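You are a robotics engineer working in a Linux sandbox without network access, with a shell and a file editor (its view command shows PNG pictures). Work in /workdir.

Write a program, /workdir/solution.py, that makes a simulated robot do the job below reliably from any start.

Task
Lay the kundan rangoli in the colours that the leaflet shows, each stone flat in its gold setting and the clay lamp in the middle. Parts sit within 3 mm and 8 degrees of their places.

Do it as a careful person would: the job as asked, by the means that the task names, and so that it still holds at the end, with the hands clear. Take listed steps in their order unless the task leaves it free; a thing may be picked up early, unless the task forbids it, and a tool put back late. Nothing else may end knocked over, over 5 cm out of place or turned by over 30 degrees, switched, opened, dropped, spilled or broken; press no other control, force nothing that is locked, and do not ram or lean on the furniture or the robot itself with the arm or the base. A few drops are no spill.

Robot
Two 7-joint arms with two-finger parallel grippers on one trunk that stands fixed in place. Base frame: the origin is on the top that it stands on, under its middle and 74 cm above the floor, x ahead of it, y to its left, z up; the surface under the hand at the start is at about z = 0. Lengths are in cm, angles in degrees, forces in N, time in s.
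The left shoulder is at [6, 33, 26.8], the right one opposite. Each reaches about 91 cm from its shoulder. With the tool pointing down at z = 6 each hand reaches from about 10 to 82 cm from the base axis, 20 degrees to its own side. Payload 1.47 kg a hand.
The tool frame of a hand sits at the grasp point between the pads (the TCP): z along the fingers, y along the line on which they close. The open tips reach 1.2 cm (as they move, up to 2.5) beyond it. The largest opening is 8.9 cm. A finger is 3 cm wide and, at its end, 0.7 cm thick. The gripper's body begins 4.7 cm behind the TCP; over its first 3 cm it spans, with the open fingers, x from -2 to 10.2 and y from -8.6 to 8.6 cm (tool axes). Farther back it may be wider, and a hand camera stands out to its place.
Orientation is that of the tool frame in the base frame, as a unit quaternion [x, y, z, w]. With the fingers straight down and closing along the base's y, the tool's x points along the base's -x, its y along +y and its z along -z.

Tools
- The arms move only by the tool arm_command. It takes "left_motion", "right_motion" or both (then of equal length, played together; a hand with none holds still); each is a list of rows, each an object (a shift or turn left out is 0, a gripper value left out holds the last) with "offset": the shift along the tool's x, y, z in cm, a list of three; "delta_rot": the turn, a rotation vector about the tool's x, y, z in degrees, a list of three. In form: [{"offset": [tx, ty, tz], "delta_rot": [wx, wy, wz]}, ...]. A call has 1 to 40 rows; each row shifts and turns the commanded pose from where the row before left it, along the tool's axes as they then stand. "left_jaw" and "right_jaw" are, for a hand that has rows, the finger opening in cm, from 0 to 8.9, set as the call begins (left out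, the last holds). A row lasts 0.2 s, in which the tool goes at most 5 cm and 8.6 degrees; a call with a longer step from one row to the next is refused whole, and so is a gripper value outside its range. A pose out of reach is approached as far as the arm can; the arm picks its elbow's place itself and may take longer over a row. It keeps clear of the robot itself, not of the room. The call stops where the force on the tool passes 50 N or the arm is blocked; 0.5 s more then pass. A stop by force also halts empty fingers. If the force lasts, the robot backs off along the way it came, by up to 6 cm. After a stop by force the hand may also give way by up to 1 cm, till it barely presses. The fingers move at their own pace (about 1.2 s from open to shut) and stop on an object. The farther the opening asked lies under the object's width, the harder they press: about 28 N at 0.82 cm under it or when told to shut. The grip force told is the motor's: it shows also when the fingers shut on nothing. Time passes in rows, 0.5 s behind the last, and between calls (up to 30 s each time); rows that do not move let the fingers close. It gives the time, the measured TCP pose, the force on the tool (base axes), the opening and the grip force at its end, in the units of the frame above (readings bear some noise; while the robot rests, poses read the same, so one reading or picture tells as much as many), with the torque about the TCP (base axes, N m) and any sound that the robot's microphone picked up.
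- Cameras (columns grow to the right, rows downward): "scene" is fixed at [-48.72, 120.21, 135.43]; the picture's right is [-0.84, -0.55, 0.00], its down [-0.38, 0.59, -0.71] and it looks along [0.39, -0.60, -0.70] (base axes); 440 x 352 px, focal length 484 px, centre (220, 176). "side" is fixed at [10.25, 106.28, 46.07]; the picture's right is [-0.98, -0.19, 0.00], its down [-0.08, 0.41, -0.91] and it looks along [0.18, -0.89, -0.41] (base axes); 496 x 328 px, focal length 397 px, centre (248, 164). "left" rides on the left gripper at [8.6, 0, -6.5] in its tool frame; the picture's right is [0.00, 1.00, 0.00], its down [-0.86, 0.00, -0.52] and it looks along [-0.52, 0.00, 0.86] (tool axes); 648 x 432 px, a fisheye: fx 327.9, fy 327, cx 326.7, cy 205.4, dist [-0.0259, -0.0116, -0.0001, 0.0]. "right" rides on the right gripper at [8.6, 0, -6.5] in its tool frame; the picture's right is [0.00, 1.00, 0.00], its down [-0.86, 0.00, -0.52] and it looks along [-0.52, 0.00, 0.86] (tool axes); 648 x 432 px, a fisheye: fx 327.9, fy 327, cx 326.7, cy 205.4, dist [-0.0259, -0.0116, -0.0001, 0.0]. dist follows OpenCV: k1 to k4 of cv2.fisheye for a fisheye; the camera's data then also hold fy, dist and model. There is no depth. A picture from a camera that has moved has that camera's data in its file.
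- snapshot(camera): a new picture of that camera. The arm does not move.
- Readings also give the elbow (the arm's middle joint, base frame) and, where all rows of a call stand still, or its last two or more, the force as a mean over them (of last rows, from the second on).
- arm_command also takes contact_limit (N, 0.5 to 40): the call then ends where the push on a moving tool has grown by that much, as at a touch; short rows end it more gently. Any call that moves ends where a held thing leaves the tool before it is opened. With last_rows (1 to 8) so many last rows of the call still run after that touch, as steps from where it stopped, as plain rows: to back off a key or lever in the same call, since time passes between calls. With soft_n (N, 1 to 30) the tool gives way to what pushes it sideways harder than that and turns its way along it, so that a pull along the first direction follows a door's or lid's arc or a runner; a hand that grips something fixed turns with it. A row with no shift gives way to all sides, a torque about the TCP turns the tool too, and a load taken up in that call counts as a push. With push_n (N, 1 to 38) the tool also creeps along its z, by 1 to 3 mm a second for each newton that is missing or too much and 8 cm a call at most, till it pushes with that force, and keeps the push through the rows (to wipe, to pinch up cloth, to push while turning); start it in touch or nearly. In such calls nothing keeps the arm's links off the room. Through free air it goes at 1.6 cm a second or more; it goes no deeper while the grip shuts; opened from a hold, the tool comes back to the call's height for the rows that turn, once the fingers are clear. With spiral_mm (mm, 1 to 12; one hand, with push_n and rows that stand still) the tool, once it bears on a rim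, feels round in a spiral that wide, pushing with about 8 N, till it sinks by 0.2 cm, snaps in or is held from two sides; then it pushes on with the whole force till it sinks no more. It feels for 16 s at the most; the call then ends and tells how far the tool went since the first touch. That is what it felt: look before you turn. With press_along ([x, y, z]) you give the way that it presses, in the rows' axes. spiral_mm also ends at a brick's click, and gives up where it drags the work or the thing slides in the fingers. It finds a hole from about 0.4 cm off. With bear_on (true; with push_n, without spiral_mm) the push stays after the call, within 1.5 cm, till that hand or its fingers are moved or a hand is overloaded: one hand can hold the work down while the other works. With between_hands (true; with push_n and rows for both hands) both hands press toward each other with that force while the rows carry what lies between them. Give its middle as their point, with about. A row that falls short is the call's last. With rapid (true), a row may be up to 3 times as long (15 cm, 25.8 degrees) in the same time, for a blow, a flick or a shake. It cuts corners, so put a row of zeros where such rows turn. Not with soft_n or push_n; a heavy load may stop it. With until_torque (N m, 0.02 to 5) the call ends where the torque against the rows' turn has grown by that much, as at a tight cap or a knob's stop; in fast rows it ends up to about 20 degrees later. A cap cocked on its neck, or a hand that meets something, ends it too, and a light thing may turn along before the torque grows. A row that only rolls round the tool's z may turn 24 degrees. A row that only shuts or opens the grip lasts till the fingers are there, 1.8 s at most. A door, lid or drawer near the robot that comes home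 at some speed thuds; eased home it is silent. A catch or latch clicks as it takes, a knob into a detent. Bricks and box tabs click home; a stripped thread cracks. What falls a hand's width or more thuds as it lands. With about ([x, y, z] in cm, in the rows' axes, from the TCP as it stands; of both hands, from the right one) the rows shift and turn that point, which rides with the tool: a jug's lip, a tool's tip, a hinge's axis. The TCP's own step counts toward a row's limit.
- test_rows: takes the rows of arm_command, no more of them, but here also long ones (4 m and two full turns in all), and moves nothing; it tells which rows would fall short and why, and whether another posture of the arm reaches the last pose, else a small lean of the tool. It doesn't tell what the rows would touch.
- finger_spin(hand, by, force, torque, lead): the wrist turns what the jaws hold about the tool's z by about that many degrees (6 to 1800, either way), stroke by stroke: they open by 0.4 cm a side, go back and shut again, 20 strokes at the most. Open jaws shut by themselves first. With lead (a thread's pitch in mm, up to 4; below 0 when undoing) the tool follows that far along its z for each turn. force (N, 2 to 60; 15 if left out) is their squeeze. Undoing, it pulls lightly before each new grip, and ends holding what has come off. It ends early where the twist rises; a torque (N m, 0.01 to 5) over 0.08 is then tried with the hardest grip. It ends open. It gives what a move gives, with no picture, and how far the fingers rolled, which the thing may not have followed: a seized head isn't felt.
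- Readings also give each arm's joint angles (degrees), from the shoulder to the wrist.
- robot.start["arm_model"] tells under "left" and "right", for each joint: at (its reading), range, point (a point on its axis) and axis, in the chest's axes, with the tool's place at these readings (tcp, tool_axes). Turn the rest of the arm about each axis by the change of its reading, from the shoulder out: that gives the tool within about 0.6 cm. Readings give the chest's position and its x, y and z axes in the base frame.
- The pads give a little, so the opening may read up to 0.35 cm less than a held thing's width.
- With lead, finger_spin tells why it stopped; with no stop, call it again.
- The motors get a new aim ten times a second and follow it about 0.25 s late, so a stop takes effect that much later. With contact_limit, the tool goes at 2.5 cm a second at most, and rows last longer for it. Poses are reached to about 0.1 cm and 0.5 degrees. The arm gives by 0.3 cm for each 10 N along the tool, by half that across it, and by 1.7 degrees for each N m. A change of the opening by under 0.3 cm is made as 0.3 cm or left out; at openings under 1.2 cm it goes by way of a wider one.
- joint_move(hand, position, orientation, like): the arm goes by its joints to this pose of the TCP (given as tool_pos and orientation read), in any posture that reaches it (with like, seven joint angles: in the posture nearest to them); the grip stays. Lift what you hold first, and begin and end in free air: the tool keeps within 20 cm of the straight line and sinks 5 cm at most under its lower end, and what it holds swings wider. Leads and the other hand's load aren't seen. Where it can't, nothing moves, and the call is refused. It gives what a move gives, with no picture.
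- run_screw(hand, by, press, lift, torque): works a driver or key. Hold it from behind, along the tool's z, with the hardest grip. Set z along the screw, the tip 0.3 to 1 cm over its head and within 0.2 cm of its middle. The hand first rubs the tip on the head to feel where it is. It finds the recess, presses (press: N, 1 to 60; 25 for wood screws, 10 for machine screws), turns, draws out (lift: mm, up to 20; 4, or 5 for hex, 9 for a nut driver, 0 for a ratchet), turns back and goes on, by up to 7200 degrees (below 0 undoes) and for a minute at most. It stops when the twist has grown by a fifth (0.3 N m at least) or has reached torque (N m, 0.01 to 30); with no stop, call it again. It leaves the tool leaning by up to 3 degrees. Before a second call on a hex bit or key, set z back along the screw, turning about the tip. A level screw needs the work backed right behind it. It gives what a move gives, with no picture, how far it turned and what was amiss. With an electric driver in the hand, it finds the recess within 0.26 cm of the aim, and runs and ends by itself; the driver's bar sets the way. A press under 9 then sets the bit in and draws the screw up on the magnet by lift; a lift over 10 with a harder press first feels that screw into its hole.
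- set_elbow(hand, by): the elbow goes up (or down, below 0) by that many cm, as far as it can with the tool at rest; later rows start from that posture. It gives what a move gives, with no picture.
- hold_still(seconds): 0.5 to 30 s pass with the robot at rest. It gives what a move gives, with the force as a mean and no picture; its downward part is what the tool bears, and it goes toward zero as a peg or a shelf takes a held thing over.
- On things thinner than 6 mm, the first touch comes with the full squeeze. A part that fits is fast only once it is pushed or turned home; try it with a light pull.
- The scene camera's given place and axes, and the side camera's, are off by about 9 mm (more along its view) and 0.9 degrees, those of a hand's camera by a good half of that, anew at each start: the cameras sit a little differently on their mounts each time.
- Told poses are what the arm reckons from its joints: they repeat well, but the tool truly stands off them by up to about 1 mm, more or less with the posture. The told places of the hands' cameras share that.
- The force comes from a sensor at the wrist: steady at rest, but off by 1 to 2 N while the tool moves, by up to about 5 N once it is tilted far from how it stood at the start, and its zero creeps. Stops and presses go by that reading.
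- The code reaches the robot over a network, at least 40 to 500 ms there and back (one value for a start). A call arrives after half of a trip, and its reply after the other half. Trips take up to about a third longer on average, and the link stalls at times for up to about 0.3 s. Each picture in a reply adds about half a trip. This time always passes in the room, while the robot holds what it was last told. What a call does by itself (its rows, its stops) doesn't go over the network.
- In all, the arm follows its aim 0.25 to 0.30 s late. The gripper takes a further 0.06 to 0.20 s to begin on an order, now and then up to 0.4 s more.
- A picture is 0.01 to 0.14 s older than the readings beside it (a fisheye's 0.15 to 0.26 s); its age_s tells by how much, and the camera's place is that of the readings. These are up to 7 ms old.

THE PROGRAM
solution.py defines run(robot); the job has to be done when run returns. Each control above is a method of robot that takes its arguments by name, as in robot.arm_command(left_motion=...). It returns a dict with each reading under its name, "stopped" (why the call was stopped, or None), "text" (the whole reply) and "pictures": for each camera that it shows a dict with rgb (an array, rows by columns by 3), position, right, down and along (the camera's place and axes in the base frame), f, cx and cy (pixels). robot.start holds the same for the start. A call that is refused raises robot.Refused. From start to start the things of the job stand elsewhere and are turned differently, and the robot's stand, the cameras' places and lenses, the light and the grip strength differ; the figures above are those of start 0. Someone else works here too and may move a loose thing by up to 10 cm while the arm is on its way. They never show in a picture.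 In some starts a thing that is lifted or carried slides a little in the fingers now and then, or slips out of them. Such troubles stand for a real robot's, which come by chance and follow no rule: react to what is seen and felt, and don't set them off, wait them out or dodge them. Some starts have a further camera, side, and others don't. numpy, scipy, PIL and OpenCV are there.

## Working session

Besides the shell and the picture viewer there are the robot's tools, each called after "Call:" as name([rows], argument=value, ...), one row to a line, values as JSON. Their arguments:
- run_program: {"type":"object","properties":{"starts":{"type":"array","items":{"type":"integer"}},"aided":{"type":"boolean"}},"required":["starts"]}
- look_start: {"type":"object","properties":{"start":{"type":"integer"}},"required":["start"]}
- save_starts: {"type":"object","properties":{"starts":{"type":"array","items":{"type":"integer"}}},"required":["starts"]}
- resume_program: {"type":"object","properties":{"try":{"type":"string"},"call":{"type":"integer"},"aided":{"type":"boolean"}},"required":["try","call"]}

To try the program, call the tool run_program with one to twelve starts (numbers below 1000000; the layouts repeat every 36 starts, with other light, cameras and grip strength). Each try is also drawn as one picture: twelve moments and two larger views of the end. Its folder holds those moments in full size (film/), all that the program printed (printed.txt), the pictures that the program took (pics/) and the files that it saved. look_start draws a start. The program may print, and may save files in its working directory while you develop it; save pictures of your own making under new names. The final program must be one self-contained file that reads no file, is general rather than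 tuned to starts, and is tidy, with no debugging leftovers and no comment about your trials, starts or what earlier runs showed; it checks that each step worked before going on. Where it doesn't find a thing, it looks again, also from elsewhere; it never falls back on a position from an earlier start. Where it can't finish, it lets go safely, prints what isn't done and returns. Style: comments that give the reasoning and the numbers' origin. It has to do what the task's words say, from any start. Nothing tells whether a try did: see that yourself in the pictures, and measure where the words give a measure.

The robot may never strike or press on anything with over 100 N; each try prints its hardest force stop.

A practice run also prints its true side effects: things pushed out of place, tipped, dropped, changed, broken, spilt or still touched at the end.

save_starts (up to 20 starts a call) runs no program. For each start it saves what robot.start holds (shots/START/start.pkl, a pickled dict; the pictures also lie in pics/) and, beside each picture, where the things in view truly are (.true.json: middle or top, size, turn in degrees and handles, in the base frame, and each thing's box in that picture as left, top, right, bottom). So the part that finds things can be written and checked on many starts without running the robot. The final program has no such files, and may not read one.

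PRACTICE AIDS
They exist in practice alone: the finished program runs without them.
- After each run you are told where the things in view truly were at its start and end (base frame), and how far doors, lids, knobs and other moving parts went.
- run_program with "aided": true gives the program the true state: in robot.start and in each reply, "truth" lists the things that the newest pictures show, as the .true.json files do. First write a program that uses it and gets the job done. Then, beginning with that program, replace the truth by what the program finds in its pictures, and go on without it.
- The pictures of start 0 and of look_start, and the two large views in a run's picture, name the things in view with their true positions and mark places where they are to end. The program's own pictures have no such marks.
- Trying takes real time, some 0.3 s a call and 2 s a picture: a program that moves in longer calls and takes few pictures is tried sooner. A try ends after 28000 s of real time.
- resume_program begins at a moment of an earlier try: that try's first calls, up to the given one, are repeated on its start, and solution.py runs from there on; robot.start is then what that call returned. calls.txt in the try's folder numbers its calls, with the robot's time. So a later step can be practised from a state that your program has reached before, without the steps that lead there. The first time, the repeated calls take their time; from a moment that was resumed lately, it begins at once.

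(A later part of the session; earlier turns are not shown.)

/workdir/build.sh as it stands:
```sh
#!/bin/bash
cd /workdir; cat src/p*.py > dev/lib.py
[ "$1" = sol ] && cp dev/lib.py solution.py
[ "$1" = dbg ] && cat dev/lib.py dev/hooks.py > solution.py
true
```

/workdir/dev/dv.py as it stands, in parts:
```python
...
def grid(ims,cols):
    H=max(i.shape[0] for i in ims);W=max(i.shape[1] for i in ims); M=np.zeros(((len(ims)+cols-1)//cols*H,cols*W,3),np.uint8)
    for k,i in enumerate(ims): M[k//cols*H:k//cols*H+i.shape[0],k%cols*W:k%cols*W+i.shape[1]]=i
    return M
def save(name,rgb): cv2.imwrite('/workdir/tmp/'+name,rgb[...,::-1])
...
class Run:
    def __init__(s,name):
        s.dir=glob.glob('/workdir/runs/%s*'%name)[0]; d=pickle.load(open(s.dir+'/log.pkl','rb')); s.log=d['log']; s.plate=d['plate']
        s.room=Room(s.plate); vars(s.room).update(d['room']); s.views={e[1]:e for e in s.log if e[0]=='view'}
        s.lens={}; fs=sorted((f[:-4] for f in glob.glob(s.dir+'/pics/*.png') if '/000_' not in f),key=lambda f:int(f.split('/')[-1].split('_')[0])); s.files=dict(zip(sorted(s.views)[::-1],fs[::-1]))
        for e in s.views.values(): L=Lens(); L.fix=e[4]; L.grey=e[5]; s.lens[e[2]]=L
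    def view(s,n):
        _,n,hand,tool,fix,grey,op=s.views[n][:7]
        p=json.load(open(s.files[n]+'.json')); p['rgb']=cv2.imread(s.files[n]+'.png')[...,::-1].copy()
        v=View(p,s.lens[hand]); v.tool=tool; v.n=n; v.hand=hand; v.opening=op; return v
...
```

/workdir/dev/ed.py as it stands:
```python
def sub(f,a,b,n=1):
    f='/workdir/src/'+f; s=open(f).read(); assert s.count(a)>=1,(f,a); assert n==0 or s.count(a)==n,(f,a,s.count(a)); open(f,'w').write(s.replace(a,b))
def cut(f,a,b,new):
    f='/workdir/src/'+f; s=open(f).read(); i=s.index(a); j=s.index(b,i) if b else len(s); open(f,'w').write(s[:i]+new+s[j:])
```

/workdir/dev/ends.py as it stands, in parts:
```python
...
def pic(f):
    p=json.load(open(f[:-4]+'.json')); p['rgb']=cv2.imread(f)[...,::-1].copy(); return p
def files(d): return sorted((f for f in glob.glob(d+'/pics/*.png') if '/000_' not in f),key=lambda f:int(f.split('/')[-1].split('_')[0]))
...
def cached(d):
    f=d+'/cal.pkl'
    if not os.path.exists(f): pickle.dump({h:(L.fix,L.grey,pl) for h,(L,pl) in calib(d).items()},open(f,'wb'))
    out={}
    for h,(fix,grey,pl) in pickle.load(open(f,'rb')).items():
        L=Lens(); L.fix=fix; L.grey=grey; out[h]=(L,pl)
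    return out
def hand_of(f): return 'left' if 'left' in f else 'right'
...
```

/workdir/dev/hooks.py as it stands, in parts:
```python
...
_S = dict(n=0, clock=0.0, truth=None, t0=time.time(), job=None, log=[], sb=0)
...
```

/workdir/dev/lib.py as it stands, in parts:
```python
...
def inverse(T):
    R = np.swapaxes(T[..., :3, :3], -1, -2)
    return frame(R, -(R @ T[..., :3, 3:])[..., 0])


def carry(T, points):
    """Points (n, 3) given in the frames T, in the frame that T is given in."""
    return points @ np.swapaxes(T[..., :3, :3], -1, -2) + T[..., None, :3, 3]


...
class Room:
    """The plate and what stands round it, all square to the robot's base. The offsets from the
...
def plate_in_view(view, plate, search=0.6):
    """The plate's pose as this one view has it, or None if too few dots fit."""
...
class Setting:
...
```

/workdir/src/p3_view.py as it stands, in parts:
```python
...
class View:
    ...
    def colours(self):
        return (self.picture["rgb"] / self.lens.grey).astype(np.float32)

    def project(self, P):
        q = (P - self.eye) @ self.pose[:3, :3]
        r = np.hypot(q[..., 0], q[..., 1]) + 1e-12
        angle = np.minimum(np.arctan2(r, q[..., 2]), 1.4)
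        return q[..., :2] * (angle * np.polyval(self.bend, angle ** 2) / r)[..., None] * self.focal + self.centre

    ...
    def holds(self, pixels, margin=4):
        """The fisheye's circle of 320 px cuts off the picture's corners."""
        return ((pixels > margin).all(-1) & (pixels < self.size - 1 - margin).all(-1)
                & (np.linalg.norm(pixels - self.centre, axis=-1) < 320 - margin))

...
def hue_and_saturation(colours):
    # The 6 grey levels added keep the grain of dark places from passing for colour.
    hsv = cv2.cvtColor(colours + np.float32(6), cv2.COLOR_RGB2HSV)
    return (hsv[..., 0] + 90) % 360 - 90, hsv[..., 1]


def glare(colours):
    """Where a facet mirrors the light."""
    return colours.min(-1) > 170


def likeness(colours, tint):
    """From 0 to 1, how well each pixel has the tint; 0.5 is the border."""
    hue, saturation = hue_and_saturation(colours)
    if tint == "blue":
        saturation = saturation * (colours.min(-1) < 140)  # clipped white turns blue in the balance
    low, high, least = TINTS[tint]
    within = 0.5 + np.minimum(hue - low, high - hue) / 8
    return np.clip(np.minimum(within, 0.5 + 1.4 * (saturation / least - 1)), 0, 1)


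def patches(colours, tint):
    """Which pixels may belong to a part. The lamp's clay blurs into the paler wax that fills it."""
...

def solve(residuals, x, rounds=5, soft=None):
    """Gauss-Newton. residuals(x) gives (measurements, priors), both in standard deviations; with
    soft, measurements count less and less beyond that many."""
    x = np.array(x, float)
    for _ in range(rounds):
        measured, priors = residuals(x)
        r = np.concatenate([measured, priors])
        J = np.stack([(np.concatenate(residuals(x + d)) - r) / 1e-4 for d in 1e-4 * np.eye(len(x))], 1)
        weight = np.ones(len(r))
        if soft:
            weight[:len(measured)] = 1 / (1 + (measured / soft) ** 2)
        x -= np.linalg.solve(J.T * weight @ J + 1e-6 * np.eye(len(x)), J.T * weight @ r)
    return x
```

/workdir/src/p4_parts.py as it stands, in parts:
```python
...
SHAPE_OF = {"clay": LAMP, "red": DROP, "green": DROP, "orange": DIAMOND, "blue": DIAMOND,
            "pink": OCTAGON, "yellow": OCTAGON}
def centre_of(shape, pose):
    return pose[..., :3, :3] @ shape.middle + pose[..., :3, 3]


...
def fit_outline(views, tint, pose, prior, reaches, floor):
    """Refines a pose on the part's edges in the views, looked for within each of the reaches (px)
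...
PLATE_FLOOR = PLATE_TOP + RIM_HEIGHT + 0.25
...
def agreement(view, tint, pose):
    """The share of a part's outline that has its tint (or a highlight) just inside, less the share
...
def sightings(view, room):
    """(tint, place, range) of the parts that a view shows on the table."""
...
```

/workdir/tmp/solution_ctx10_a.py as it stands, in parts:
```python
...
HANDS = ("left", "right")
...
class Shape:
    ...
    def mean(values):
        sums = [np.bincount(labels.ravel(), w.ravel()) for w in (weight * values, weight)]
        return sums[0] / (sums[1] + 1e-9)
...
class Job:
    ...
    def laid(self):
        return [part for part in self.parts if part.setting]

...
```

```bash
cd /workdir/dev && cat > expo.py <<'E'
from dv import *
import os
rows=[]
for d in sorted(glob.glob('/workdir/shots/*'))+sorted(glob.glob('/workdir/runs/0[23][0-9]_start*')):
    r=[]
    for h in HANDS:
        f=glob.glob(d+'/pics/000_%s.png'%h)
        if not f: break
        im=cv2.imread(f[0])[...,::-1].astype(float)
        r+= [im[40:260,120:530].mean(), np.median(im[370:410,170:215]), (im[40:260,120:530,0]>=252).mean()*100]
    if len(r)==6: rows.append((d.split('/')[-1],r))
A=np.array([r for _,r in rows]); print(len(A))
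print('percentiles 0 5 25 50 75 95 100\n',np.percentile(A,[0,5,25,50,75,95,100],axis=0))
for k in (0,3):
    o=np.argsort(A[:,k]); print('dark',[(rows[i][0],int(A[i,k])) for i in o[:4]]); print('bright',[(rows[i][0],int(A[i,k]),int(A[i,k+2])) for i in o[-6:]])
for n,r in rows:
    if '234' in n or '246' in n: print(n,np.round(r))
E
python3 expo.py
```

```text
68
percentiles 0 5 25 50 75 95 100
 [[ 87.79  26.     0.    64.02  21.     0.  ]
 [ 94.06  29.7    0.    68.46  25.35   0.  ]
 [102.13  35.     0.    75.57  31.     0.  ]
 [108.36  44.5    0.    80.65  41.     0.  ]
 [116.28 108.     0.09  85.57 115.25   0.  ]
 [124.26 148.55   0.4   96.67 136.3    0.06]
 [181.45 189.    27.2  103.74 139.     0.41]]
dark [('11', 87), ('20', 91), ('30', 93), ('1002', 93)]
bright [('1016', 122, 0), ('1011', 123, 0), ('0', 124, 0), ('17', 125, 0), ('8', 127, 3), ('029_start234', 181, 27)]
dark [('1006', 64), ('1016', 67), ('1014', 68), ('1019', 68)]
bright [('029_start243', 93, 0), ('0', 96, 0), ('1002', 96, 0), ('22', 97, 0), ('1005', 101, 0), ('1012', 103, 0)]
029_start234 [181. 189.  27.  77. 132.   0.]
029_start246 [122.  46.   0.  71.  21.   0.]
```

```bash
cd /workdir && cat dev/hooks.py dev/ed.py dev/sb.sh; grep -n "glare\|likeness(\|patches(" src/*.py | cut -c1-150; sed -n '/^class Part/,/^def /p' src/p7_grasp.py src/p6_arms.py src/p2_room.py | head -60
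```

```text
# ================= development hooks (never in the final file) =================
import pickle as _pk, traceback as _tb, functools as _ft
np.set_printoptions(suppress=True, precision=2, linewidth=200)
_S = dict(n=0, clock=0.0, truth=None, t0=time.time(), job=None, log=[], sb=0)
_F = open('log.txt', 'w')
_LIMIT = 900
class _Abort(BaseException): pass
def _p(*a): print('[%4d %4.0f]' % (_S['n'], _S['clock']), *[str(x).replace('\n', ' ') for x in a], flush=True, file=_F)
def _pp(sh, T): return '%s tilt %.1f yaw %.1f' % (centre_of(sh, T), tilt_of(T), np.degrees(np.arctan2(T[1, 0], T[0, 0])))
class _R:
    def __init__(s, r): s.r = r; s.start = r.start; s.Refused = r.Refused
    def __getattr__(s, k):
        f = getattr(s.r, k)
        def g(**kw):
            _S['n'] += 1
            if _S['n'] > _LIMIT: raise _Abort()
            q0 = _S['job'].arms.joints(kw['hand']) if k == 'joint_move' else None
            try: rep = f(**kw)
            except s.Refused as e:
                _p('    REFUSED', k, str(e)[:50], q0, np.array(kw.get('like', [])).round()); raise
            _S['clock'] = rep.get('clock', _S['clock'])
            if rep.get('truth'): _S['truth'] = rep['truth']
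            txt = rep.get('text', '')
            if k in ('arm_command', 'joint_move'):
                h = kw.get('hand') or ('left' if 'left_motion' in kw else 'right')
                extra = [l[:90] for l in txt.splitlines() if any(w in l.lower() for w in ('leant', 'sound', 'thud', 'heard', 'short'))]
                dev = ''
                if k == 'joint_move':
                    q = np.array(rep[h + '_joint angles']); d = np.abs(q - kw['like']).max()
                    dev = 'OFF %.0f %s %s %s' % (d, q0.round(), np.round(kw['like']), q.round()) if d > 10 else ''
                    _S['log'].append(('move', _S['n'], h, q0, np.array(kw['like']), q))
                if rep['stopped'] or extra or dev or kw.get('contact_limit') or (h + '_jaw') in kw:
                    _p('   ', k, h, 'at', np.array(rep[h + '_tool_pos']), 'w', rep[h + '_grip_width'], 'F', rep[h + '_wrist_force'], 'STOP:' + str(rep['stopped'])[8:70] if rep['stopped'] else '', extra or '', dev)
            return rep
        return g
def _truth(place):
    t = _S['truth']
    if not t: return ''
    t = t['things'] if isinstance(t, dict) else t
    if not t: return ''
    e = min(t, key=lambda e: np.linalg.norm(np.array(e.get('centre', [99] * 3)) - place))
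    d = place - np.array(e.get('centre', [99] * 3))
    return 'TRUE d=%s yaw %s tilt %s' % (d, e.get('yaw'), e.get('tilt')) if np.linalg.norm(d) < 2 else ''
def _wrap(owner, name, before=None, after=None):
    f = getattr(owner, name) if owner else globals()[name]
    @_ft.wraps(f)
    def g(*a, **k):
        if before: before(*a, **k)
        c = time.process_time(); r = f(*a, **k)
        if after: after(r, time.process_time() - c, *a, **k)
        return r
    setattr(owner, name, g) if owner else globals().__setitem__(name, g)
def _look(r, dt, s, hand):
    r.n = _S['n']; r.hand = hand; _S['view'] = r
    _S['log'].append(('view', r.n, hand, r.tool, s.lens[hand].fix.copy(), s.lens[hand].grey.copy(), s.opening(hand)))
    if _S.get('goal') is not None:
        d = _S['goal'][:3, :3].T @ (r.tool[:3, 3] - _S['goal'][:3, 3])
        _p('  touch', r.n, 'height %.2f' % (r.tool[2, 3] - _S['goal'][2, 3]), 'xy', d[:2], 'turn', Rotation.from_matrix(_S['goal'][:3, :3].T @ r.tool[:3, :3]).as_rotvec(degrees=True))
_wrap(Arms, 'look', after=_look)
_wrap(Job, 'lower', before=lambda s, v, g: _S.update(goal=g), after=lambda *a: _S.update(goal=None))
_wrap(Job, 'calibrate_hand', after=lambda r, dt, s, h: _p('calibrated', h, s.arms.lens[h].fix, s.arms.lens[h].grey, 'plate', s.room.plate[:3, 3], 'yaw %.2f' % np.degrees(np.arctan2(s.room.plate[1, 0], s.room.plate[0, 0]))))
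_wrap(Job, 'prepare', after=lambda r, dt, s: (_S.update(ready=1), _p('room', np.array(s.room.mat), '%.1f %.1f' % (s.room.right_wall, s.room.front_wall), s.room.leaflet_foot, ''.join(x.tint[0] for x in s.settings)), _p('  parts', len(s.parts), ''.join(sorted(x.tint[0] for x in s.parts))), [_p('  part', x.tint, x.place, x.sightings, '%.0f' % x.seen_from) for x in s.parts]))
_wrap(Job, 'handle', before=lambda s, p, t: _p('== handle', p, p.place, 'setbacks', p.setbacks, 'seen', p.sightings, t))
_wrap(None, 'lying_pose', after=lambda r, dt, vs, tint, near, room, props: (_S['log'].append(('lying', _S['n'], [v.n for v in vs], tint, near, r)), _p('  lying', tint, [v.n for v in vs], None if r[0] is None else _pp(SHAPE_OF[tint], r[0]), 'face', r[1], 'score %.2f' % r[2], 'props %d' % len(props), 'cpu %.1f' % dt, '' if r[0] is None else _truth(centre_of(SHAPE_OF[tint], r[0])))))
_wrap(Job, 'plan_grasp', after=lambda r, dt, s, p, t: _p('  grasp NONE') if r is None else _p('  grasp', r[0], 'straight' if r[3] else 'ASIDE', 'tool', r[1].tool[:3, 3], 'tilt %.0f' % (180 - tilt_of(r[1].tool)), 'open %.1f' % r[1].opening, 'cost %.0f' % r[1].cost, 'q', r[2].round(), 'cpu %.1f' % dt))
def _fit(r, dt, *a, **k): _S['fit'] = r
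_wrap(None, 'fit_outline', after=_fit)
_wrap(Job, 'refit', after=lambda r, dt, s, p, vs: _p('  refit', vs[-1].n, _pp(p.shape, p.pose), 'score %.2f' % _S['fit'][1], _truth(p.place)))
def _held(r, dt, v, tint, held, spread):
    sh = SHAPE_OF[tint]
    _S['log'].append(('held', v.n, tint, held, r[0], r[1]))
    _p('  held', v.n, 'd', r[0][:3], 'pitch %.1f' % r[0][4], 'score %.2f' % r[1], _truth(centre_of(sh, v.tool @ held)))
_wrap(None, 'slide_in_hand', after=_held)
def _seated(r, dt, s, part, v):
    T, sc = _S['fit']; seat = _S['plate'] @ inverse(s.room.plate) @ part.pose
    _S['log'].append(('seat', v.n, part.tint, seat, T, sc))
    _p('  seated' if r else '  DOUBT', v.n, part, part.setting.direction, 'off', T[:3, 3] - seat[:3, 3], 'turn %.1f' % angle_of(inverse(seat) @ T), 'score %.2f' % sc, _truth(part.place))
_wrap(Job, 'looks_seated', after=_seated)
_wrap(Job, 'check_seat', before=lambda s, p: _p('  check seat', p))
_wrap(Job, 'inspect', before=lambda s: _p('== inspect'))
_wrap(Job, 'find_plate_again', before=lambda s: _p('== find plate again'))
_wrap(Part, '__init__', after=lambda r, dt, s, *a: _S.get('ready') and _p('  new part', s, s.place, '%.0f' % s.seen_from))
_wrap(Job, 'gone', after=lambda r, dt, s, p, v: r and _p('  gone', p, p.place))
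def _plate(r, dt, v, plate, *a, **k):
    if _S.get('pv') != v.n: _p('  plate', v.n, None if r is None else r[:3, 3] - plate[:3, 3])
    _S.update(plate=r, pv=v.n)
_wrap(None, 'plate_in_view', after=_plate)
_wrap(Job, 'put_aside', before=lambda s: _p('  put aside'))
_wrap(Job, 'set_down', before=lambda s, g: _p('  set down', _pp(s.held.shape, g @ s.gripped), 'tool', g[:3, 3], 'tilt %.0f' % (180 - tilt_of(g))))
_wrap(Job, 'push', before=lambda s, p: _p('  PUSH', p, p.place), after=lambda r, dt, s, p: _p('  pushed', r, p.place, 'cpu %.1f' % dt))
_wrap(Job, 'search', before=lambda s, t, a: _p('  search', t))
_wrap(Setback, '__init__', before=lambda s, *a: (_S.update(goal=None, sb=_S['sb'] + 1), _p('  !! SETBACK', *a, '(fit %.2f)' % _S.get('fit', (0, 0))[1])))
_wrap(Job, '__init__', after=lambda r, dt, s, robot: _S.update(job=s))
_run = run
def run(robot):
    import builtins
    globals()['print'] = lambda *a, **k: None if a[:1] == ('Setback:',) else builtins.print(*a, **k)
    try: _run(_R(robot))
    except BaseException: _tb.print_exc(file=__import__('sys').stdout, limit=-4); _tb.print_exc(file=_F)
    j = _S['job']
    _p('END', 'laid', len(j.laid()), 'loose', [(p.tint, p.place) for p in j.parts if not p.setting])
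    print('laid', len(j.laid()), 'setbacks', _S['sb'], 'calls', _S['n'], 'real %.0f' % (time.time() - _S['t0']))
    _pk.dump(dict(log=_S['log'], plate=j.room.plate, room=vars(j.room)), open('log.pkl', 'wb'))
def sub(f,a,b,n=1):
    f='/workdir/src/'+f; s=open(f).read(); assert s.count(a)>=1,(f,a); assert n==0 or s.count(a)==n,(f,a,s.count(a)); open(f,'w').write(s.replace(a,b))
def cut(f,a,b,new):
    f='/workdir/src/'+f; s=open(f).read(); i=s.index(a); j=s.index(b,i) if b else len(s); open(f,'w').write(s[:i]+new+s[j:])
#!/bin/bash
for d in /workdir/runs/$1_*; do echo "--- ${d##*_}: $(tail -1 $d/printed.txt)"; grep -h "SETBACK\|REFUSED\|check seat\|search\|out of reach\|NONE\|thud\|Error" $d/log.txt | sed 's/!! SETBACK//; s/(fit.*//; s/  */ /g' | cut -c1-${2:-110}; done
src/p3_view.py:74:def glare(colours):
src/p3_view.py:79:def likeness(colours, tint):
src/p3_view.py:89:def patches(colours, tint):
src/p3_view.py:91:    found = likeness(colours, tint) > 0.5
src/p4_parts.py:81:    mask = cv2.morphologyEx(patches(colours, tint).astype(np.uint8), cv2.MORPH_OPEN, np.ones((3, 3)))
src/p4_parts.py:164:    within, beyond = both_sides(likeness(colours, tint), 6)
src/p4_parts.py:252:    within, beyond = patches(colours, tint)
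src/p4_parts.py:253:    return np.mean(within | glare(colours[0])) - np.mean(beyond)
src/p4_parts.py:290:        mask = (patches(colours, tint) & usable).astype(np.uint8)
src/p8_job.py:163:        return (not (patches(colours, part.tint) | glare(colours)).any() and not self.hidden(view, part.place)
class Part:
    def __init__(self, tint, place, seen_from):
        self.tint, self.shape = tint, SHAPE_OF[tint]
        self.place, self.seen_from = place, seen_from  # its middle, and from how far that was taken
        self.pose = None     # once it is measured closely
        self.face = None     # the one it lies level on; 0 is its underside
        self.setting = None  # once it is laid
        self.sightings = 1
        self.setbacks = 0
        self.failed = []     # tool poses of the grasps that came to nothing

    def __str__(self):
        return f"{self.tint} {self.shape.name}"

    def lies_at(self, pose, face):
        self.pose, self.face, self.place, self.seen_from = pose, face, centre_of(self.shape, pose), 0.0

    def failures(self, tool):
        """How often a grasp like this one has failed; 20 degrees off, it counts as another."""
        return sum(max(1 - angle_of(change) / 20, 0) * (np.linalg.norm(change[:3, 3]) < 3)
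                   for change in (inverse(failed) @ tool for failed in self.failed))

    def may_show_as(self, tint, place):
        """Whether a sighting may be this part. Two parts' middles are about 2.8 cm apart or more;
        the lamp and shaded sides show false tints."""
        if tint == self.tint or (self.shape is LAMP and tint in ("orange", "yellow", "red")):
            return np.linalg.norm(place - self.place) < 2.8
        return self.pose is not None and not self.setting and self.distance(place) < 0.2

    def distance(self, P):
        """At most the distance to points; an unmeasured part counts as a cylinder round its place."""
        if self.pose is None:
            return to_cylinder(P, self.place[:2], self.shape.radius + 0.3, self.place[2] + 1.7)
        planes = self.shape.planes @ inverse(self.pose)
        return (P @ planes[:, :3].T + planes[:, 3]).max(-1)


class Setting:
    def __init__(self, shape, radius, direction, tint):
        self.shape, self.tint, self.direction = shape, tint, direction
        # The poses on the plate in which a part sits in it.
        self.seats = frame(turn("z", direction)) @ frame(shape.turns[::2 if shape is LAMP else 1], [radius, 0, 0])


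def hand_room(tools, openings, room, others):
```

```bash
cd /workdir && cp -r src tmp/src_ctx10a && cp dev/lib.py dev/lib_old.py && cd dev && python3 - <<'E'
from ed import *
sub('p3_view.py','''        return (self.picture["rgb"] / self.lens.grey).astype(np.float32)
''','''        """Balanced on the mat. A clipped channel is raised to the brightest one's level, or else
        the balance would turn overexposed yellow into green and pink into violet."""
        colours = (self.picture["rgb"] / self.lens.grey).astype(np.float32)
        return np.where(self.picture["rgb"] > 248, colours.max(-1, keepdims=True), colours)
''')
sub('p3_view.py','''    """Where a facet mirrors the light."""''','''    """Where a facet mirrors the light, or a pale thing is overexposed."""''')
sub('p3_view.py','''(colours.min(-1) < 140)  # clipped white turns blue in the balance''','''(colours.min(-1) < 140)  # a highlight's fringe turns blue in the balance''')
sub('p3_view.py','''    return np.clip(np.minimum(within, 0.5 + 1.4 * (saturation / least - 1)), 0, 1)
''','''    alike = np.clip(np.minimum(within, 0.5 + 1.4 * (saturation / least - 1)), 0, 1)
    return np.maximum(alike, glare(colours)) if tint == "wax" else alike
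''')
cut('p3_view.py','def patches(','def solve(','''def patches(colours, tint):
    """Which pixels may belong to a part. The lamp's clay blurs into the paler wax that fills it;
    overexposed wax has no tint left, and is told by the clay around it."""
    found = likeness(colours, tint) > 0.5
    if tint == "clay":
        count, labels = cv2.connectedComponents(glare(colours).astype(np.uint8))
        around = cv2.dilate(labels.astype(np.uint16), np.ones((9, 9)))[labels == 0]
        rimmed = np.bincount(around, found[labels == 0] - 0.3, count) > 0
        hue, saturation = hue_and_saturation(colours)
        found |= (hue > 30) & (hue < 75) & (saturation > np.interp(hue, [30, 47], [0.36, 0.2]))
        found |= rimmed[labels] & (labels > 0)
    return found


''')
sub('p4_parts.py','''    return np.mean(within | glare(colours[0])) - np.mean(beyond)''','''    return np.mean(within | (glare(colours[0]) & ~glare(colours[1]))) - np.mean(beyond)''')
E
cd .. && ./build.sh && cd dev && cat > bright.py <<'E'
"""old vs new perception on the end pictures of a run, with a gain"""
from ends import *
import lib_old as O, lib as N
def test(d,gain,n=14):
    C=cached(d); res={k:dict(lamp=[],seen=[],false=0,sc={t:[] for t in SHAPE_OF},ag={t:[] for t in SHAPE_OF},see={t:[] for t in SHAPE_OF}) for k in 'ON'}
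    tints={('drop',90):'green',('drop',30):'red',('diamond',0):'orange',('diamond',60):'blue',('octagon',90):'pink',('octagon',30):'yellow'}
    for f in files(d)[::-1][:n]:
        L,pl=C[hand_of(f)]; p=pic(f); p['rgb']=np.clip(p['rgb']*gain,0,255).astype(np.uint8)
        for k,M in (('O',O),('N',N)):
            v=M.View(p,L); p2=M.plate_in_view(v,pl)
            if p2 is None: continue
            room=M.Room(pl); S=M.sightings(v,room); R=res[k]; places=[]
            for sh,r,ds in M.STEPS:
                for dd in ds:
                    t='clay' if r==0 else tints[sh.name,dd%120]
                    seat=p2@M.Setting(sh,r,dd,t).seats[0]; places.append((t,centre_of(sh,seat)))
                    px=v.project(carry(seat,sh.corners))
                    if not v.holds(px,10).all() or px[:,1].max()>(275 if r==0 else 245): continue
                    def level(T): return (inverse(seat)@T)[2,[0,1,3]]/[.005,.005,.01]
                    T,sc=M.fit_outline([v],t,seat,level,(4,2.5),PLATE_FLOOR)
                    R['sc'][t].append(sc*(np.linalg.norm(T[:3,3]-seat[:3,3])<.25)); R['ag'][t].append(M.agreement(v,t,seat))
                    R['see'][t].append(any(a==t and np.linalg.norm(b-places[-1][1])<1.6 for a,b,_ in S))
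            R['false']+=sum(not any(a==t and np.linalg.norm(b-q)<2.5 for t,q in places) for a,b,_ in S)
    for k in 'ON':
        R=res[k]; print(d[-3:],gain,k,' '.join('%s %.2f/%.2f/%.2f'%(t[:3],np.mean(R['sc'][t]),np.mean(R['ag'][t]),np.mean(R['see'][t])) for t in SHAPE_OF if R['sc'][t]),'false',R['false'])
if __name__=='__main__':
    for s,g,n in ((234,1,30),(234,1.2,12),(234,1.4,12),(246,1,2),(216,1,2),(216,1.6,2),(237,1,2),(237,1.7,2),(237,2.1,2),(219,1,2),(219,.5,2)): test('/workdir/runs/029_start%d'%s,g,n)
E
python3 bright.py
```

```text
234 1 O cla 0.21/1.00/0.10 red 0.89/0.86/0.97 gre 0.89/0.88/1.00 ora 0.85/0.88/0.90 blu 0.90/0.93/0.96 pin 0.79/0.67/0.38 yel 0.71/0.62/0.34 false 0
234 1 N cla 0.67/1.00/1.00 red 0.88/0.86/0.97 gre 0.90/0.88/1.00 ora 0.78/0.86/0.90 blu 0.90/0.93/0.96 pin 0.78/0.92/1.00 yel 0.74/0.97/1.00 false 0
234 1.2 O cla 0.08/0.90/0.00 red 0.89/0.87/0.94 gre 0.88/0.89/1.00 ora 0.80/0.51/0.31 blu 0.88/0.92/0.92 pin 0.73/0.80/0.21 yel 0.66/0.46/0.29 false 0
234 1.2 N cla 0.47/0.90/1.00 red 0.88/0.87/0.94 gre 0.89/0.88/1.00 ora 0.80/0.48/0.31 blu 0.89/0.90/0.92 pin 0.75/0.94/1.00 yel 0.72/0.93/1.00 false 0
234 1.4 O cla 0.08/0.60/0.00 red 0.87/0.86/0.94 gre 0.86/0.89/1.00 ora 0.78/0.42/0.25 blu 0.85/0.90/0.92 pin 0.64/0.78/0.00 yel 0.63/0.35/0.14 false 19
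234 1.4 N cla 0.32/0.55/0.22 red 0.86/0.85/0.94 gre 0.87/0.87/1.00 ora 0.78/0.37/0.25 blu 0.87/0.87/0.92 pin 0.66/0.89/0.79 yel 0.69/0.90/1.00 false 26
246 1 O cla 0.58/1.00/0.00 red 0.92/0.95/0.75 gre 0.91/0.98/1.00 ora 0.80/0.98/1.00 blu 0.93/0.94/1.00 pin 0.83/0.96/1.00 yel 0.79/0.95/1.00 false 0
246 1 N cla 0.89/1.00/1.00 red 0.90/0.95/0.75 gre 0.91/0.98/1.00 ora 0.81/0.98/1.00 blu 0.93/0.94/1.00 pin 0.83/0.96/1.00 yel 0.79/0.95/1.00 false 0
216 1 O cla 0.98/1.00/0.50 red 0.95/1.00/1.00 gre 0.85/0.93/1.00 ora 0.60/0.93/1.00 blu 0.94/0.93/1.00 pin 0.89/0.98/1.00 yel 0.79/0.94/1.00 false 0
216 1 N cla 0.98/1.00/0.50 red 0.95/1.00/1.00 gre 0.87/0.93/1.00 ora 0.61/0.93/1.00 blu 0.94/0.93/1.00 pin 0.89/0.98/1.00 yel 0.79/0.94/1.00 false 0
216 1.6 O cla 0.00/0.99/0.00 red 0.93/1.00/0.75 gre 0.83/0.93/1.00 ora 0.57/0.81/1.00 blu 0.94/0.94/1.00 pin 0.87/0.47/0.00 yel 0.75/0.57/0.25 false 0
216 1.6 N cla 0.93/0.99/1.00 red 0.94/1.00/0.75 gre 0.86/0.94/1.00 ora 0.57/0.80/1.00 blu 0.95/0.94/1.00 pin 0.86/0.98/1.00 yel 0.77/0.93/1.00 false 0
237 1 O cla 0.97/0.85/0.50 red 0.90/0.94/0.75 gre 0.93/0.98/1.00 ora 0.56/0.97/1.00 blu 0.94/0.95/1.00 pin 0.83/0.98/1.00 yel 0.79/0.92/1.00 false 0
237 1 N cla 0.98/0.85/0.50 red 0.90/0.94/0.75 gre 0.93/0.98/1.00 ora 0.56/0.97/1.00 blu 0.94/0.95/1.00 pin 0.83/0.98/1.00 yel 0.79/0.92/1.00 false 0
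237 1.7 O cla 0.00/0.99/0.00 red 0.87/0.93/0.75 gre 0.92/0.98/1.00 ora 0.51/0.82/1.00 blu 0.94/0.95/1.00 pin 0.82/0.63/0.50 yel 0.68/0.47/0.25 false 0
237 1.7 N cla 0.88/0.99/1.00 red 0.86/0.93/0.75 gre 0.93/1.00/1.00 ora 0.51/0.81/1.00 blu 0.94/0.94/1.00 pin 0.82/0.98/1.00 yel 0.75/0.91/1.00 false 0
237 2.1 O cla 0.03/0.94/0.00 red 0.86/0.90/0.75 gre 0.89/0.99/1.00 ora 0.56/0.50/0.50 blu 0.93/0.96/1.00 pin 0.81/0.56/0.00 yel 0.66/0.30/0.25 false 2
237 2.1 N cla 0.80/0.92/1.00 red 0.83/0.89/0.75 gre 0.91/1.00/1.00 ora 0.55/0.48/0.50 blu 0.93/0.94/1.00 pin 0.80/0.98/1.00 yel 0.70/0.86/1.00 false 2
219 1 O cla 0.98/1.00/1.00 red 0.95/1.00/1.00 gre 0.89/0.90/1.00 ora 0.68/0.96/1.00 blu 0.95/0.96/1.00 pin 0.84/1.00/1.00 yel 0.71/0.93/1.00 false 0
219 1 N cla 0.98/1.00/1.00 red 0.95/1.00/1.00 gre 0.89/0.90/1.00 ora 0.68/0.96/1.00 blu 0.95/0.96/1.00 pin 0.84/1.00/1.00 yel 0.71/0.93/1.00 false 0
219 0.5 O cla 0.98/1.00/1.00 red 0.96/1.00/1.00 gre 0.89/0.90/1.00 ora 0.66/0.95/1.00 blu 0.95/0.95/1.00 pin 0.84/0.99/1.00 yel 0.72/0.93/1.00 false 0
219 0.5 N cla 0.98/1.00/1.00 red 0.96/1.00/1.00 gre 0.89/0.90/1.00 ora 0.66/0.95/1.00 blu 0.95/0.95/1.00 pin 0.84/0.99/1.00 yel 0.72/0.93/1.00 false 0
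```

Call:
save_starts(starts=[1020,1021,1022,1023,1024,1025,1026,1027,1028,1029,1030,1031,1032,1033,1034,1035,1036,1037,1038,1039])

```text
shots/1020: start.pkl, pics/000_scene.true.json, pics/000_right.true.json, pics/000_left.true.json, pics/000_side.true.json
shots/1021: start.pkl, pics/000_scene.true.json, pics/000_right.true.json, pics/000_left.true.json, pics/000_side.true.json
shots/1022: start.pkl, pics/000_scene.true.json, pics/000_right.true.json, pics/000_left.true.json, pics/000_side.true.json
shots/1023: start.pkl, pics/000_scene.true.json, pics/000_right.true.json, pics/000_left.true.json, pics/000_side.true.json
shots/1024: start.pkl, pics/000_scene.true.json, pics/000_right.true.json, pics/000_left.true.json, pics/000_side.true.json
shots/1025: start.pkl, pics/000_scene.true.json, pics/000_right.true.json, pics/000_left.true.json, pics/000_side.true.json
shots/1026: start.pkl, pics/000_scene.true.json, pics/000_right.true.json, pics/000_left.true.json, pics/000_side.true.json
shots/1027: start.pkl, pics/000_scene.true.json, pics/000_right.true.json, pics/000_left.true.json, pics/000_side.true.json
shots/1028: start.pkl, pics/000_scene.true.json, pics/000_right.true.json, pics/000_left.true.json, pics/000_side.true.json
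shots/1029: start.pkl, pics/000_scene.true.json, pics/000_right.true.json, pics/000_left.true.json, pics/000_side.true.json
shots/1030: start.pkl, pics/000_scene.true.json, pics/000_right.true.json, pics/000_left.true.json, pics/000_side.true.json
shots/1031: start.pkl, pics/000_scene.true.json, pics/000_right.true.json, pics/000_left.true.json, pics/000_side.true.json
shots/1032: start.pkl, pics/000_scene.true.json, pics/000_right.true.json, pics/000_left.true.json, pics/000_side.true.json
shots/1033: start.pkl, pics/000_scene.true.json, pics/000_right.true.json, pics/000_left.true.json, pics/000_side.true.json
shots/1034: start.pkl, pics/000_scene.true.json, pics/000_right.true.json, pics/000_left.true.json, pics/000_side.true.json
shots/1035: start.pkl, pics/000_scene.true.json, pics/000_right.true.json, pics/000_left.true.json, pics/000_side.true.json
shots/1036: start.pkl, pics/000_scene.true.json, pics/000_right.true.json, pics/000_left.true.json, pics/000_side.true.json
shots/1037: start.pkl, pics/000_scene.true.json, pics/000_right.true.json, pics/000_left.true.json, pics/000_side.true.json
shots/1038: start.pkl, pics/000_scene.true.json, pics/000_right.true.json, pics/000_left.true.json, pics/000_side.true.json
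shots/1039: start.pkl, pics/000_scene.true.json, pics/000_right.true.json, pics/000_left.true.json, pics/000_side.true.json
```

Call:
save_starts(starts=[1040,1041,1042,1043,1044,1045,1046,1047,1048,1049,1050,1051,1052,1053,1054,1055,1056,1057,1058,1059])

```text
shots/1040: start.pkl, pics/000_scene.true.json, pics/000_right.true.json, pics/000_left.true.json, pics/000_side.true.json
shots/1041: start.pkl, pics/000_scene.true.json, pics/000_right.true.json, pics/000_left.true.json, pics/000_side.true.json
shots/1042: start.pkl, pics/000_scene.true.json, pics/000_right.true.json, pics/000_left.true.json, pics/000_side.true.json
shots/1043: start.pkl, pics/000_scene.true.json, pics/000_right.true.json, pics/000_left.true.json, pics/000_side.true.json
shots/1044: start.pkl, pics/000_scene.true.json, pics/000_right.true.json, pics/000_left.true.json, pics/000_side.true.json
shots/1045: start.pkl, pics/000_scene.true.json, pics/000_right.true.json, pics/000_left.true.json, pics/000_side.true.json
shots/1046: start.pkl, pics/000_scene.true.json, pics/000_right.true.json, pics/000_left.true.json, pics/000_side.true.json
shots/1047: start.pkl, pics/000_scene.true.json, pics/000_right.true.json, pics/000_left.true.json, pics/000_side.true.json
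shots/1048: start.pkl, pics/000_scene.true.json, pics/000_right.true.json, pics/000_left.true.json, pics/000_side.true.json
shots/1049: start.pkl, pics/000_scene.true.json, pics/000_right.true.json, pics/000_left.true.json, pics/000_side.true.json
shots/1050: start.pkl, pics/000_scene.true.json, pics/000_right.true.json, pics/000_left.true.json, pics/000_side.true.json
shots/1051: start.pkl, pics/000_scene.true.json, pics/000_right.true.json, pics/000_left.true.json, pics/000_side.true.json
shots/1052: start.pkl, pics/000_scene.true.json, pics/000_right.true.json, pics/000_left.true.json, pics/000_side.true.json
shots/1053: start.pkl, pics/000_scene.true.json, pics/000_right.true.json, pics/000_left.true.json, pics/000_side.true.json
shots/1054: start.pkl, pics/000_scene.true.json, pics/000_right.true.json, pics/000_left.true.json, pics/000_side.true.json
shots/1055: start.pkl, pics/000_scene.true.json, pics/000_right.true.json, pics/000_left.true.json, pics/000_side.true.json
shots/1056: start.pkl, pics/000_scene.true.json, pics/000_right.true.json, pics/000_left.true.json, pics/000_side.true.json
shots/1057: start.pkl, pics/000_scene.true.json, pics/000_right.true.json, pics/000_left.true.json, pics/000_side.true.json
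shots/1058: start.pkl, pics/000_scene.true.json, pics/000_right.true.json, pics/000_left.true.json, pics/000_side.true.json
shots/1059: start.pkl, pics/000_scene.true.json, pics/000_right.true.json, pics/000_left.true.json, pics/000_side.true.json
```

Call:
save_starts(starts=[1060,1061,1062,1063,1064,1065,1066,1067,1068,1069,1070,1071,1072,1073,1074,1075,1076,1077,1078,1079])

```text
shots/1060: start.pkl, pics/000_scene.true.json, pics/000_right.true.json, pics/000_left.true.json, pics/000_side.true.json
shots/1061: start.pkl, pics/000_scene.true.json, pics/000_right.true.json, pics/000_left.true.json, pics/000_side.true.json
shots/1062: start.pkl, pics/000_scene.true.json, pics/000_right.true.json, pics/000_left.true.json, pics/000_side.true.json
shots/1063: start.pkl, pics/000_scene.true.json, pics/000_right.true.json, pics/000_left.true.json, pics/000_side.true.json
shots/1064: start.pkl, pics/000_scene.true.json, pics/000_right.true.json, pics/000_left.true.json, pics/000_side.true.json
shots/1065: start.pkl, pics/000_scene.true.json, pics/000_right.true.json, pics/000_left.true.json, pics/000_side.true.json
shots/1066: start.pkl, pics/000_scene.true.json, pics/000_right.true.json, pics/000_left.true.json, pics/000_side.true.json
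shots/1067: start.pkl, pics/000_scene.true.json, pics/000_right.true.json, pics/000_left.true.json, pics/000_side.true.json
shots/1068: start.pkl, pics/000_scene.true.json, pics/000_right.true.json, pics/000_left.true.json, pics/000_side.true.json
shots/1069: start.pkl, pics/000_scene.true.json, pics/000_right.true.json, pics/000_left.true.json, pics/000_side.true.json
shots/1070: start.pkl, pics/000_scene.true.json, pics/000_right.true.json, pics/000_left.true.json, pics/000_side.true.json
shots/1071: start.pkl, pics/000_scene.true.json, pics/000_right.true.json, pics/000_left.true.json, pics/000_side.true.json
shots/1072: start.pkl, pics/000_scene.true.json, pics/000_right.true.json, pics/000_left.true.json, pics/000_side.true.json
shots/1073: start.pkl, pics/000_scene.true.json, pics/000_right.true.json, pics/000_left.true.json, pics/000_side.true.json
shots/1074: start.pkl, pics/000_scene.true.json, pics/000_right.true.json, pics/000_left.true.json, pics/000_side.true.json
shots/1075: start.pkl, pics/000_scene.true.json, pics/000_right.true.json, pics/000_left.true.json, pics/000_side.true.json
shots/1076: start.pkl, pics/000_scene.true.json, pics/000_right.true.json, pics/000_left.true.json, pics/000_side.true.json
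shots/1077: start.pkl, pics/000_scene.true.json, pics/000_right.true.json, pics/000_left.true.json, pics/000_side.true.json
shots/1078: start.pkl, pics/000_scene.true.json, pics/000_right.true.json, pics/000_left.true.json, pics/000_side.true.json
shots/1079: start.pkl, pics/000_scene.true.json, pics/000_right.true.json, pics/000_left.true.json, pics/000_side.true.json
```

Call:
save_starts(starts=[1098,1134,1170,1206,1242,1278,1314,1350,1386,1422,1088,1124,1160,1196,1110,1146,1182,1218,1254,1290])

```text
shots/1098: start.pkl, pics/000_scene.true.json, pics/000_right.true.json, pics/000_left.true.json, pics/000_side.true.json
shots/1134: start.pkl, pics/000_scene.true.json, pics/000_right.true.json, pics/000_left.true.json, pics/000_side.true.json
shots/1170: start.pkl, pics/000_scene.true.json, pics/000_right.true.json, pics/000_left.true.json, pics/000_side.true.json
shots/1206: start.pkl, pics/000_scene.true.json, pics/000_right.true.json, pics/000_left.true.json, pics/000_side.true.json
shots/1242: start.pkl, pics/000_scene.true.json, pics/000_right.true.json, pics/000_left.true.json, pics/000_side.true.json
shots/1278: start.pkl, pics/000_scene.true.json, pics/000_right.true.json, pics/000_left.true.json, pics/000_side.true.json
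shots/1314: start.pkl, pics/000_scene.true.json, pics/000_right.true.json, pics/000_left.true.json, pics/000_side.true.json
shots/1350: start.pkl, pics/000_scene.true.json, pics/000_right.true.json, pics/000_left.true.json, pics/000_side.true.json
shots/1386: start.pkl, pics/000_scene.true.json, pics/000_right.true.json, pics/000_left.true.json, pics/000_side.true.json
shots/1422: start.pkl, pics/000_scene.true.json, pics/000_right.true.json, pics/000_left.true.json, pics/000_side.true.json
shots/1088: start.pkl, pics/000_scene.true.json, pics/000_right.true.json, pics/000_left.true.json, pics/000_side.true.json
shots/1124: start.pkl, pics/000_scene.true.json, pics/000_right.true.json, pics/000_left.true.json, pics/000_side.true.json
shots/1160: start.pkl, pics/000_scene.true.json, pics/000_right.true.json, pics/000_left.true.json, pics/000_side.true.json
shots/1196: start.pkl, pics/000_scene.true.json, pics/000_right.true.json, pics/000_left.true.json, pics/000_side.true.json
shots/1110: start.pkl, pics/000_scene.true.json, pics/000_right.true.json, pics/000_left.true.json, pics/000_side.true.json
shots/1146: start.pkl, pics/000_scene.true.json, pics/000_right.true.json, pics/000_left.true.json, pics/000_side.true.json
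shots/1182: start.pkl, pics/000_scene.true.json, pics/000_right.true.json, pics/000_left.true.json, pics/000_side.true.json
shots/1218: start.pkl, pics/000_scene.true.json, pics/000_right.true.json, pics/000_left.true.json, pics/000_side.true.json
shots/1254: start.pkl, pics/000_scene.true.json, pics/000_right.true.json, pics/000_left.true.json, pics/000_side.true.json
shots/1290: start.pkl, pics/000_scene.true.json, pics/000_right.true.json, pics/000_left.true.json, pics/000_side.true.json
```

```bash
cd /workdir/dev && python3 expo.py && python3 - <<'E'
from dv import *
ims=[]
for d in ('runs/029_start234','shots/18','shots/1026','shots/1062','shots/1098','runs/029_start246'):
    ims.append(cv2.resize(cv2.imread('/workdir/%s/pics/000_left.png'%d)[...,::-1],(432,288)))
save('a.png',grid(ims,3))
E
```

```text
148
percentiles 0 5 25 50 75 95 100
 [[ 85.61  24.     0.    61.91  21.     0.  ]
 [ 94.06  29.     0.    69.63  26.35   0.  ]
 [102.78  35.75   0.    76.91  32.     0.  ]
 [108.58  43.     0.01  81.37  71.75   0.  ]
 [116.26 104.75   0.08  87.57 116.     0.  ]
 [124.65 140.65   0.38  96.22 134.65   0.1 ]
 [181.45 189.    27.2  103.74 149.     0.41]]
dark [('1068', 85), ('11', 87), ('1034', 89), ('1039', 91)]
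bright [('1067', 127, 0), ('8', 127, 3), ('1218', 128, 0), ('1071', 131, 0), ('1073', 166, 20), ('029_start234', 181, 27)]
dark [('1079', 61), ('1006', 64), ('1038', 66), ('1016', 67)]
bright [('1002', 96, 0), ('22', 97, 0), ('1070', 97, 0), ('1052', 99, 0), ('1005', 101, 0), ('1012', 103, 0)]
029_start234 [181. 189.  27.  77. 132.   0.]
029_start246 [122.  46.   0.  71.  21.   0.]
```

View /workdir/tmp/a.png

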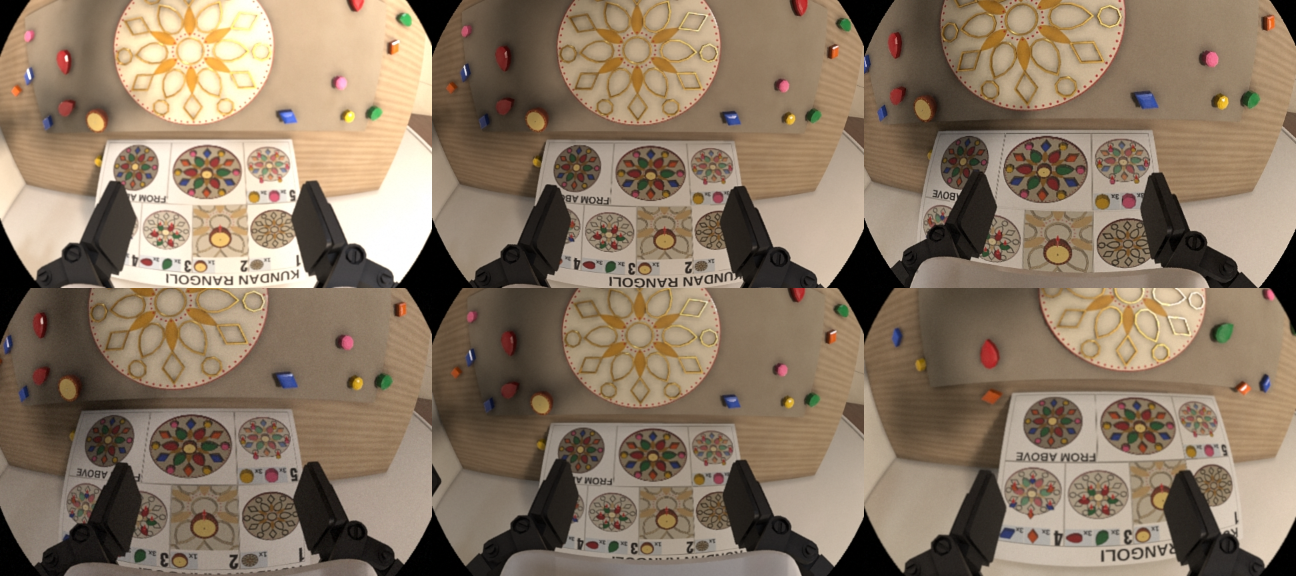

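```bash
cd /workdir && python3 - <<'E'
s=open('dev/hooks.py').read()
s=s.replace("""    def __init__(s, r): s.r = r; s.start = r.start; s.Refused = r.Refused
""","""    def __init__(s, r):
        s.r = r; s.start = r.start; s.Refused = r.Refused
        k = int(abs(sum(r.start['left_tool_pos']) + sum(r.start['right_tool_pos'])) * 100)
        s.gain = 1 if (r.start['pictures']['left']['rgb'][..., 0] > 251).mean() > .08 else _GAINS[k % len(_GAINS)]
        _S['gain'] = s.gain; s.rng = np.random.default_rng(k)
""")
s=s.replace("_LIMIT = 900\n","_LIMIT = 1000\n_GAINS = [1.45, 1.8, 1.9, 1.7, 0.5]\n")
s=s.replace("""            _S['clock'] = rep.get""","""            if s.gain != 1:
                for p in (rep.get('pictures') or {}).values():
                    p['rgb'] = np.clip(p['rgb'] * s.gain + (s.gain < 1) * s.rng.normal(0, 2, p['rgb'].shape), 0, 255).astype(np.uint8)
            _S['clock'] = rep.get""")
s=s.replace("print('laid', len(j.laid()),","print('gain', _S['gain'], 'laid', len(j.laid()),")
s=s.replace("room=vars(j.room))","room=vars(j.room), gain=_S['gain'])")
open('dev/hooks.py','w').write(s)
s=open('dev/dv.py').read()
s=s.replace("s.plate=d['plate']\n","s.plate=d['plate']; s.gain=d.get('gain',1)\n").replace("p['rgb']=cv2.imread(s.files[n]+'.png')[...,::-1].copy()","p['rgb']=np.clip(cv2.imread(s.files[n]+'.png')[...,::-1]*float(s.gain),0,255).astype(np.uint8)")
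open('dev/dv.py','w').write(s)
E
./build.sh dbg
```

```text
(no output)
```

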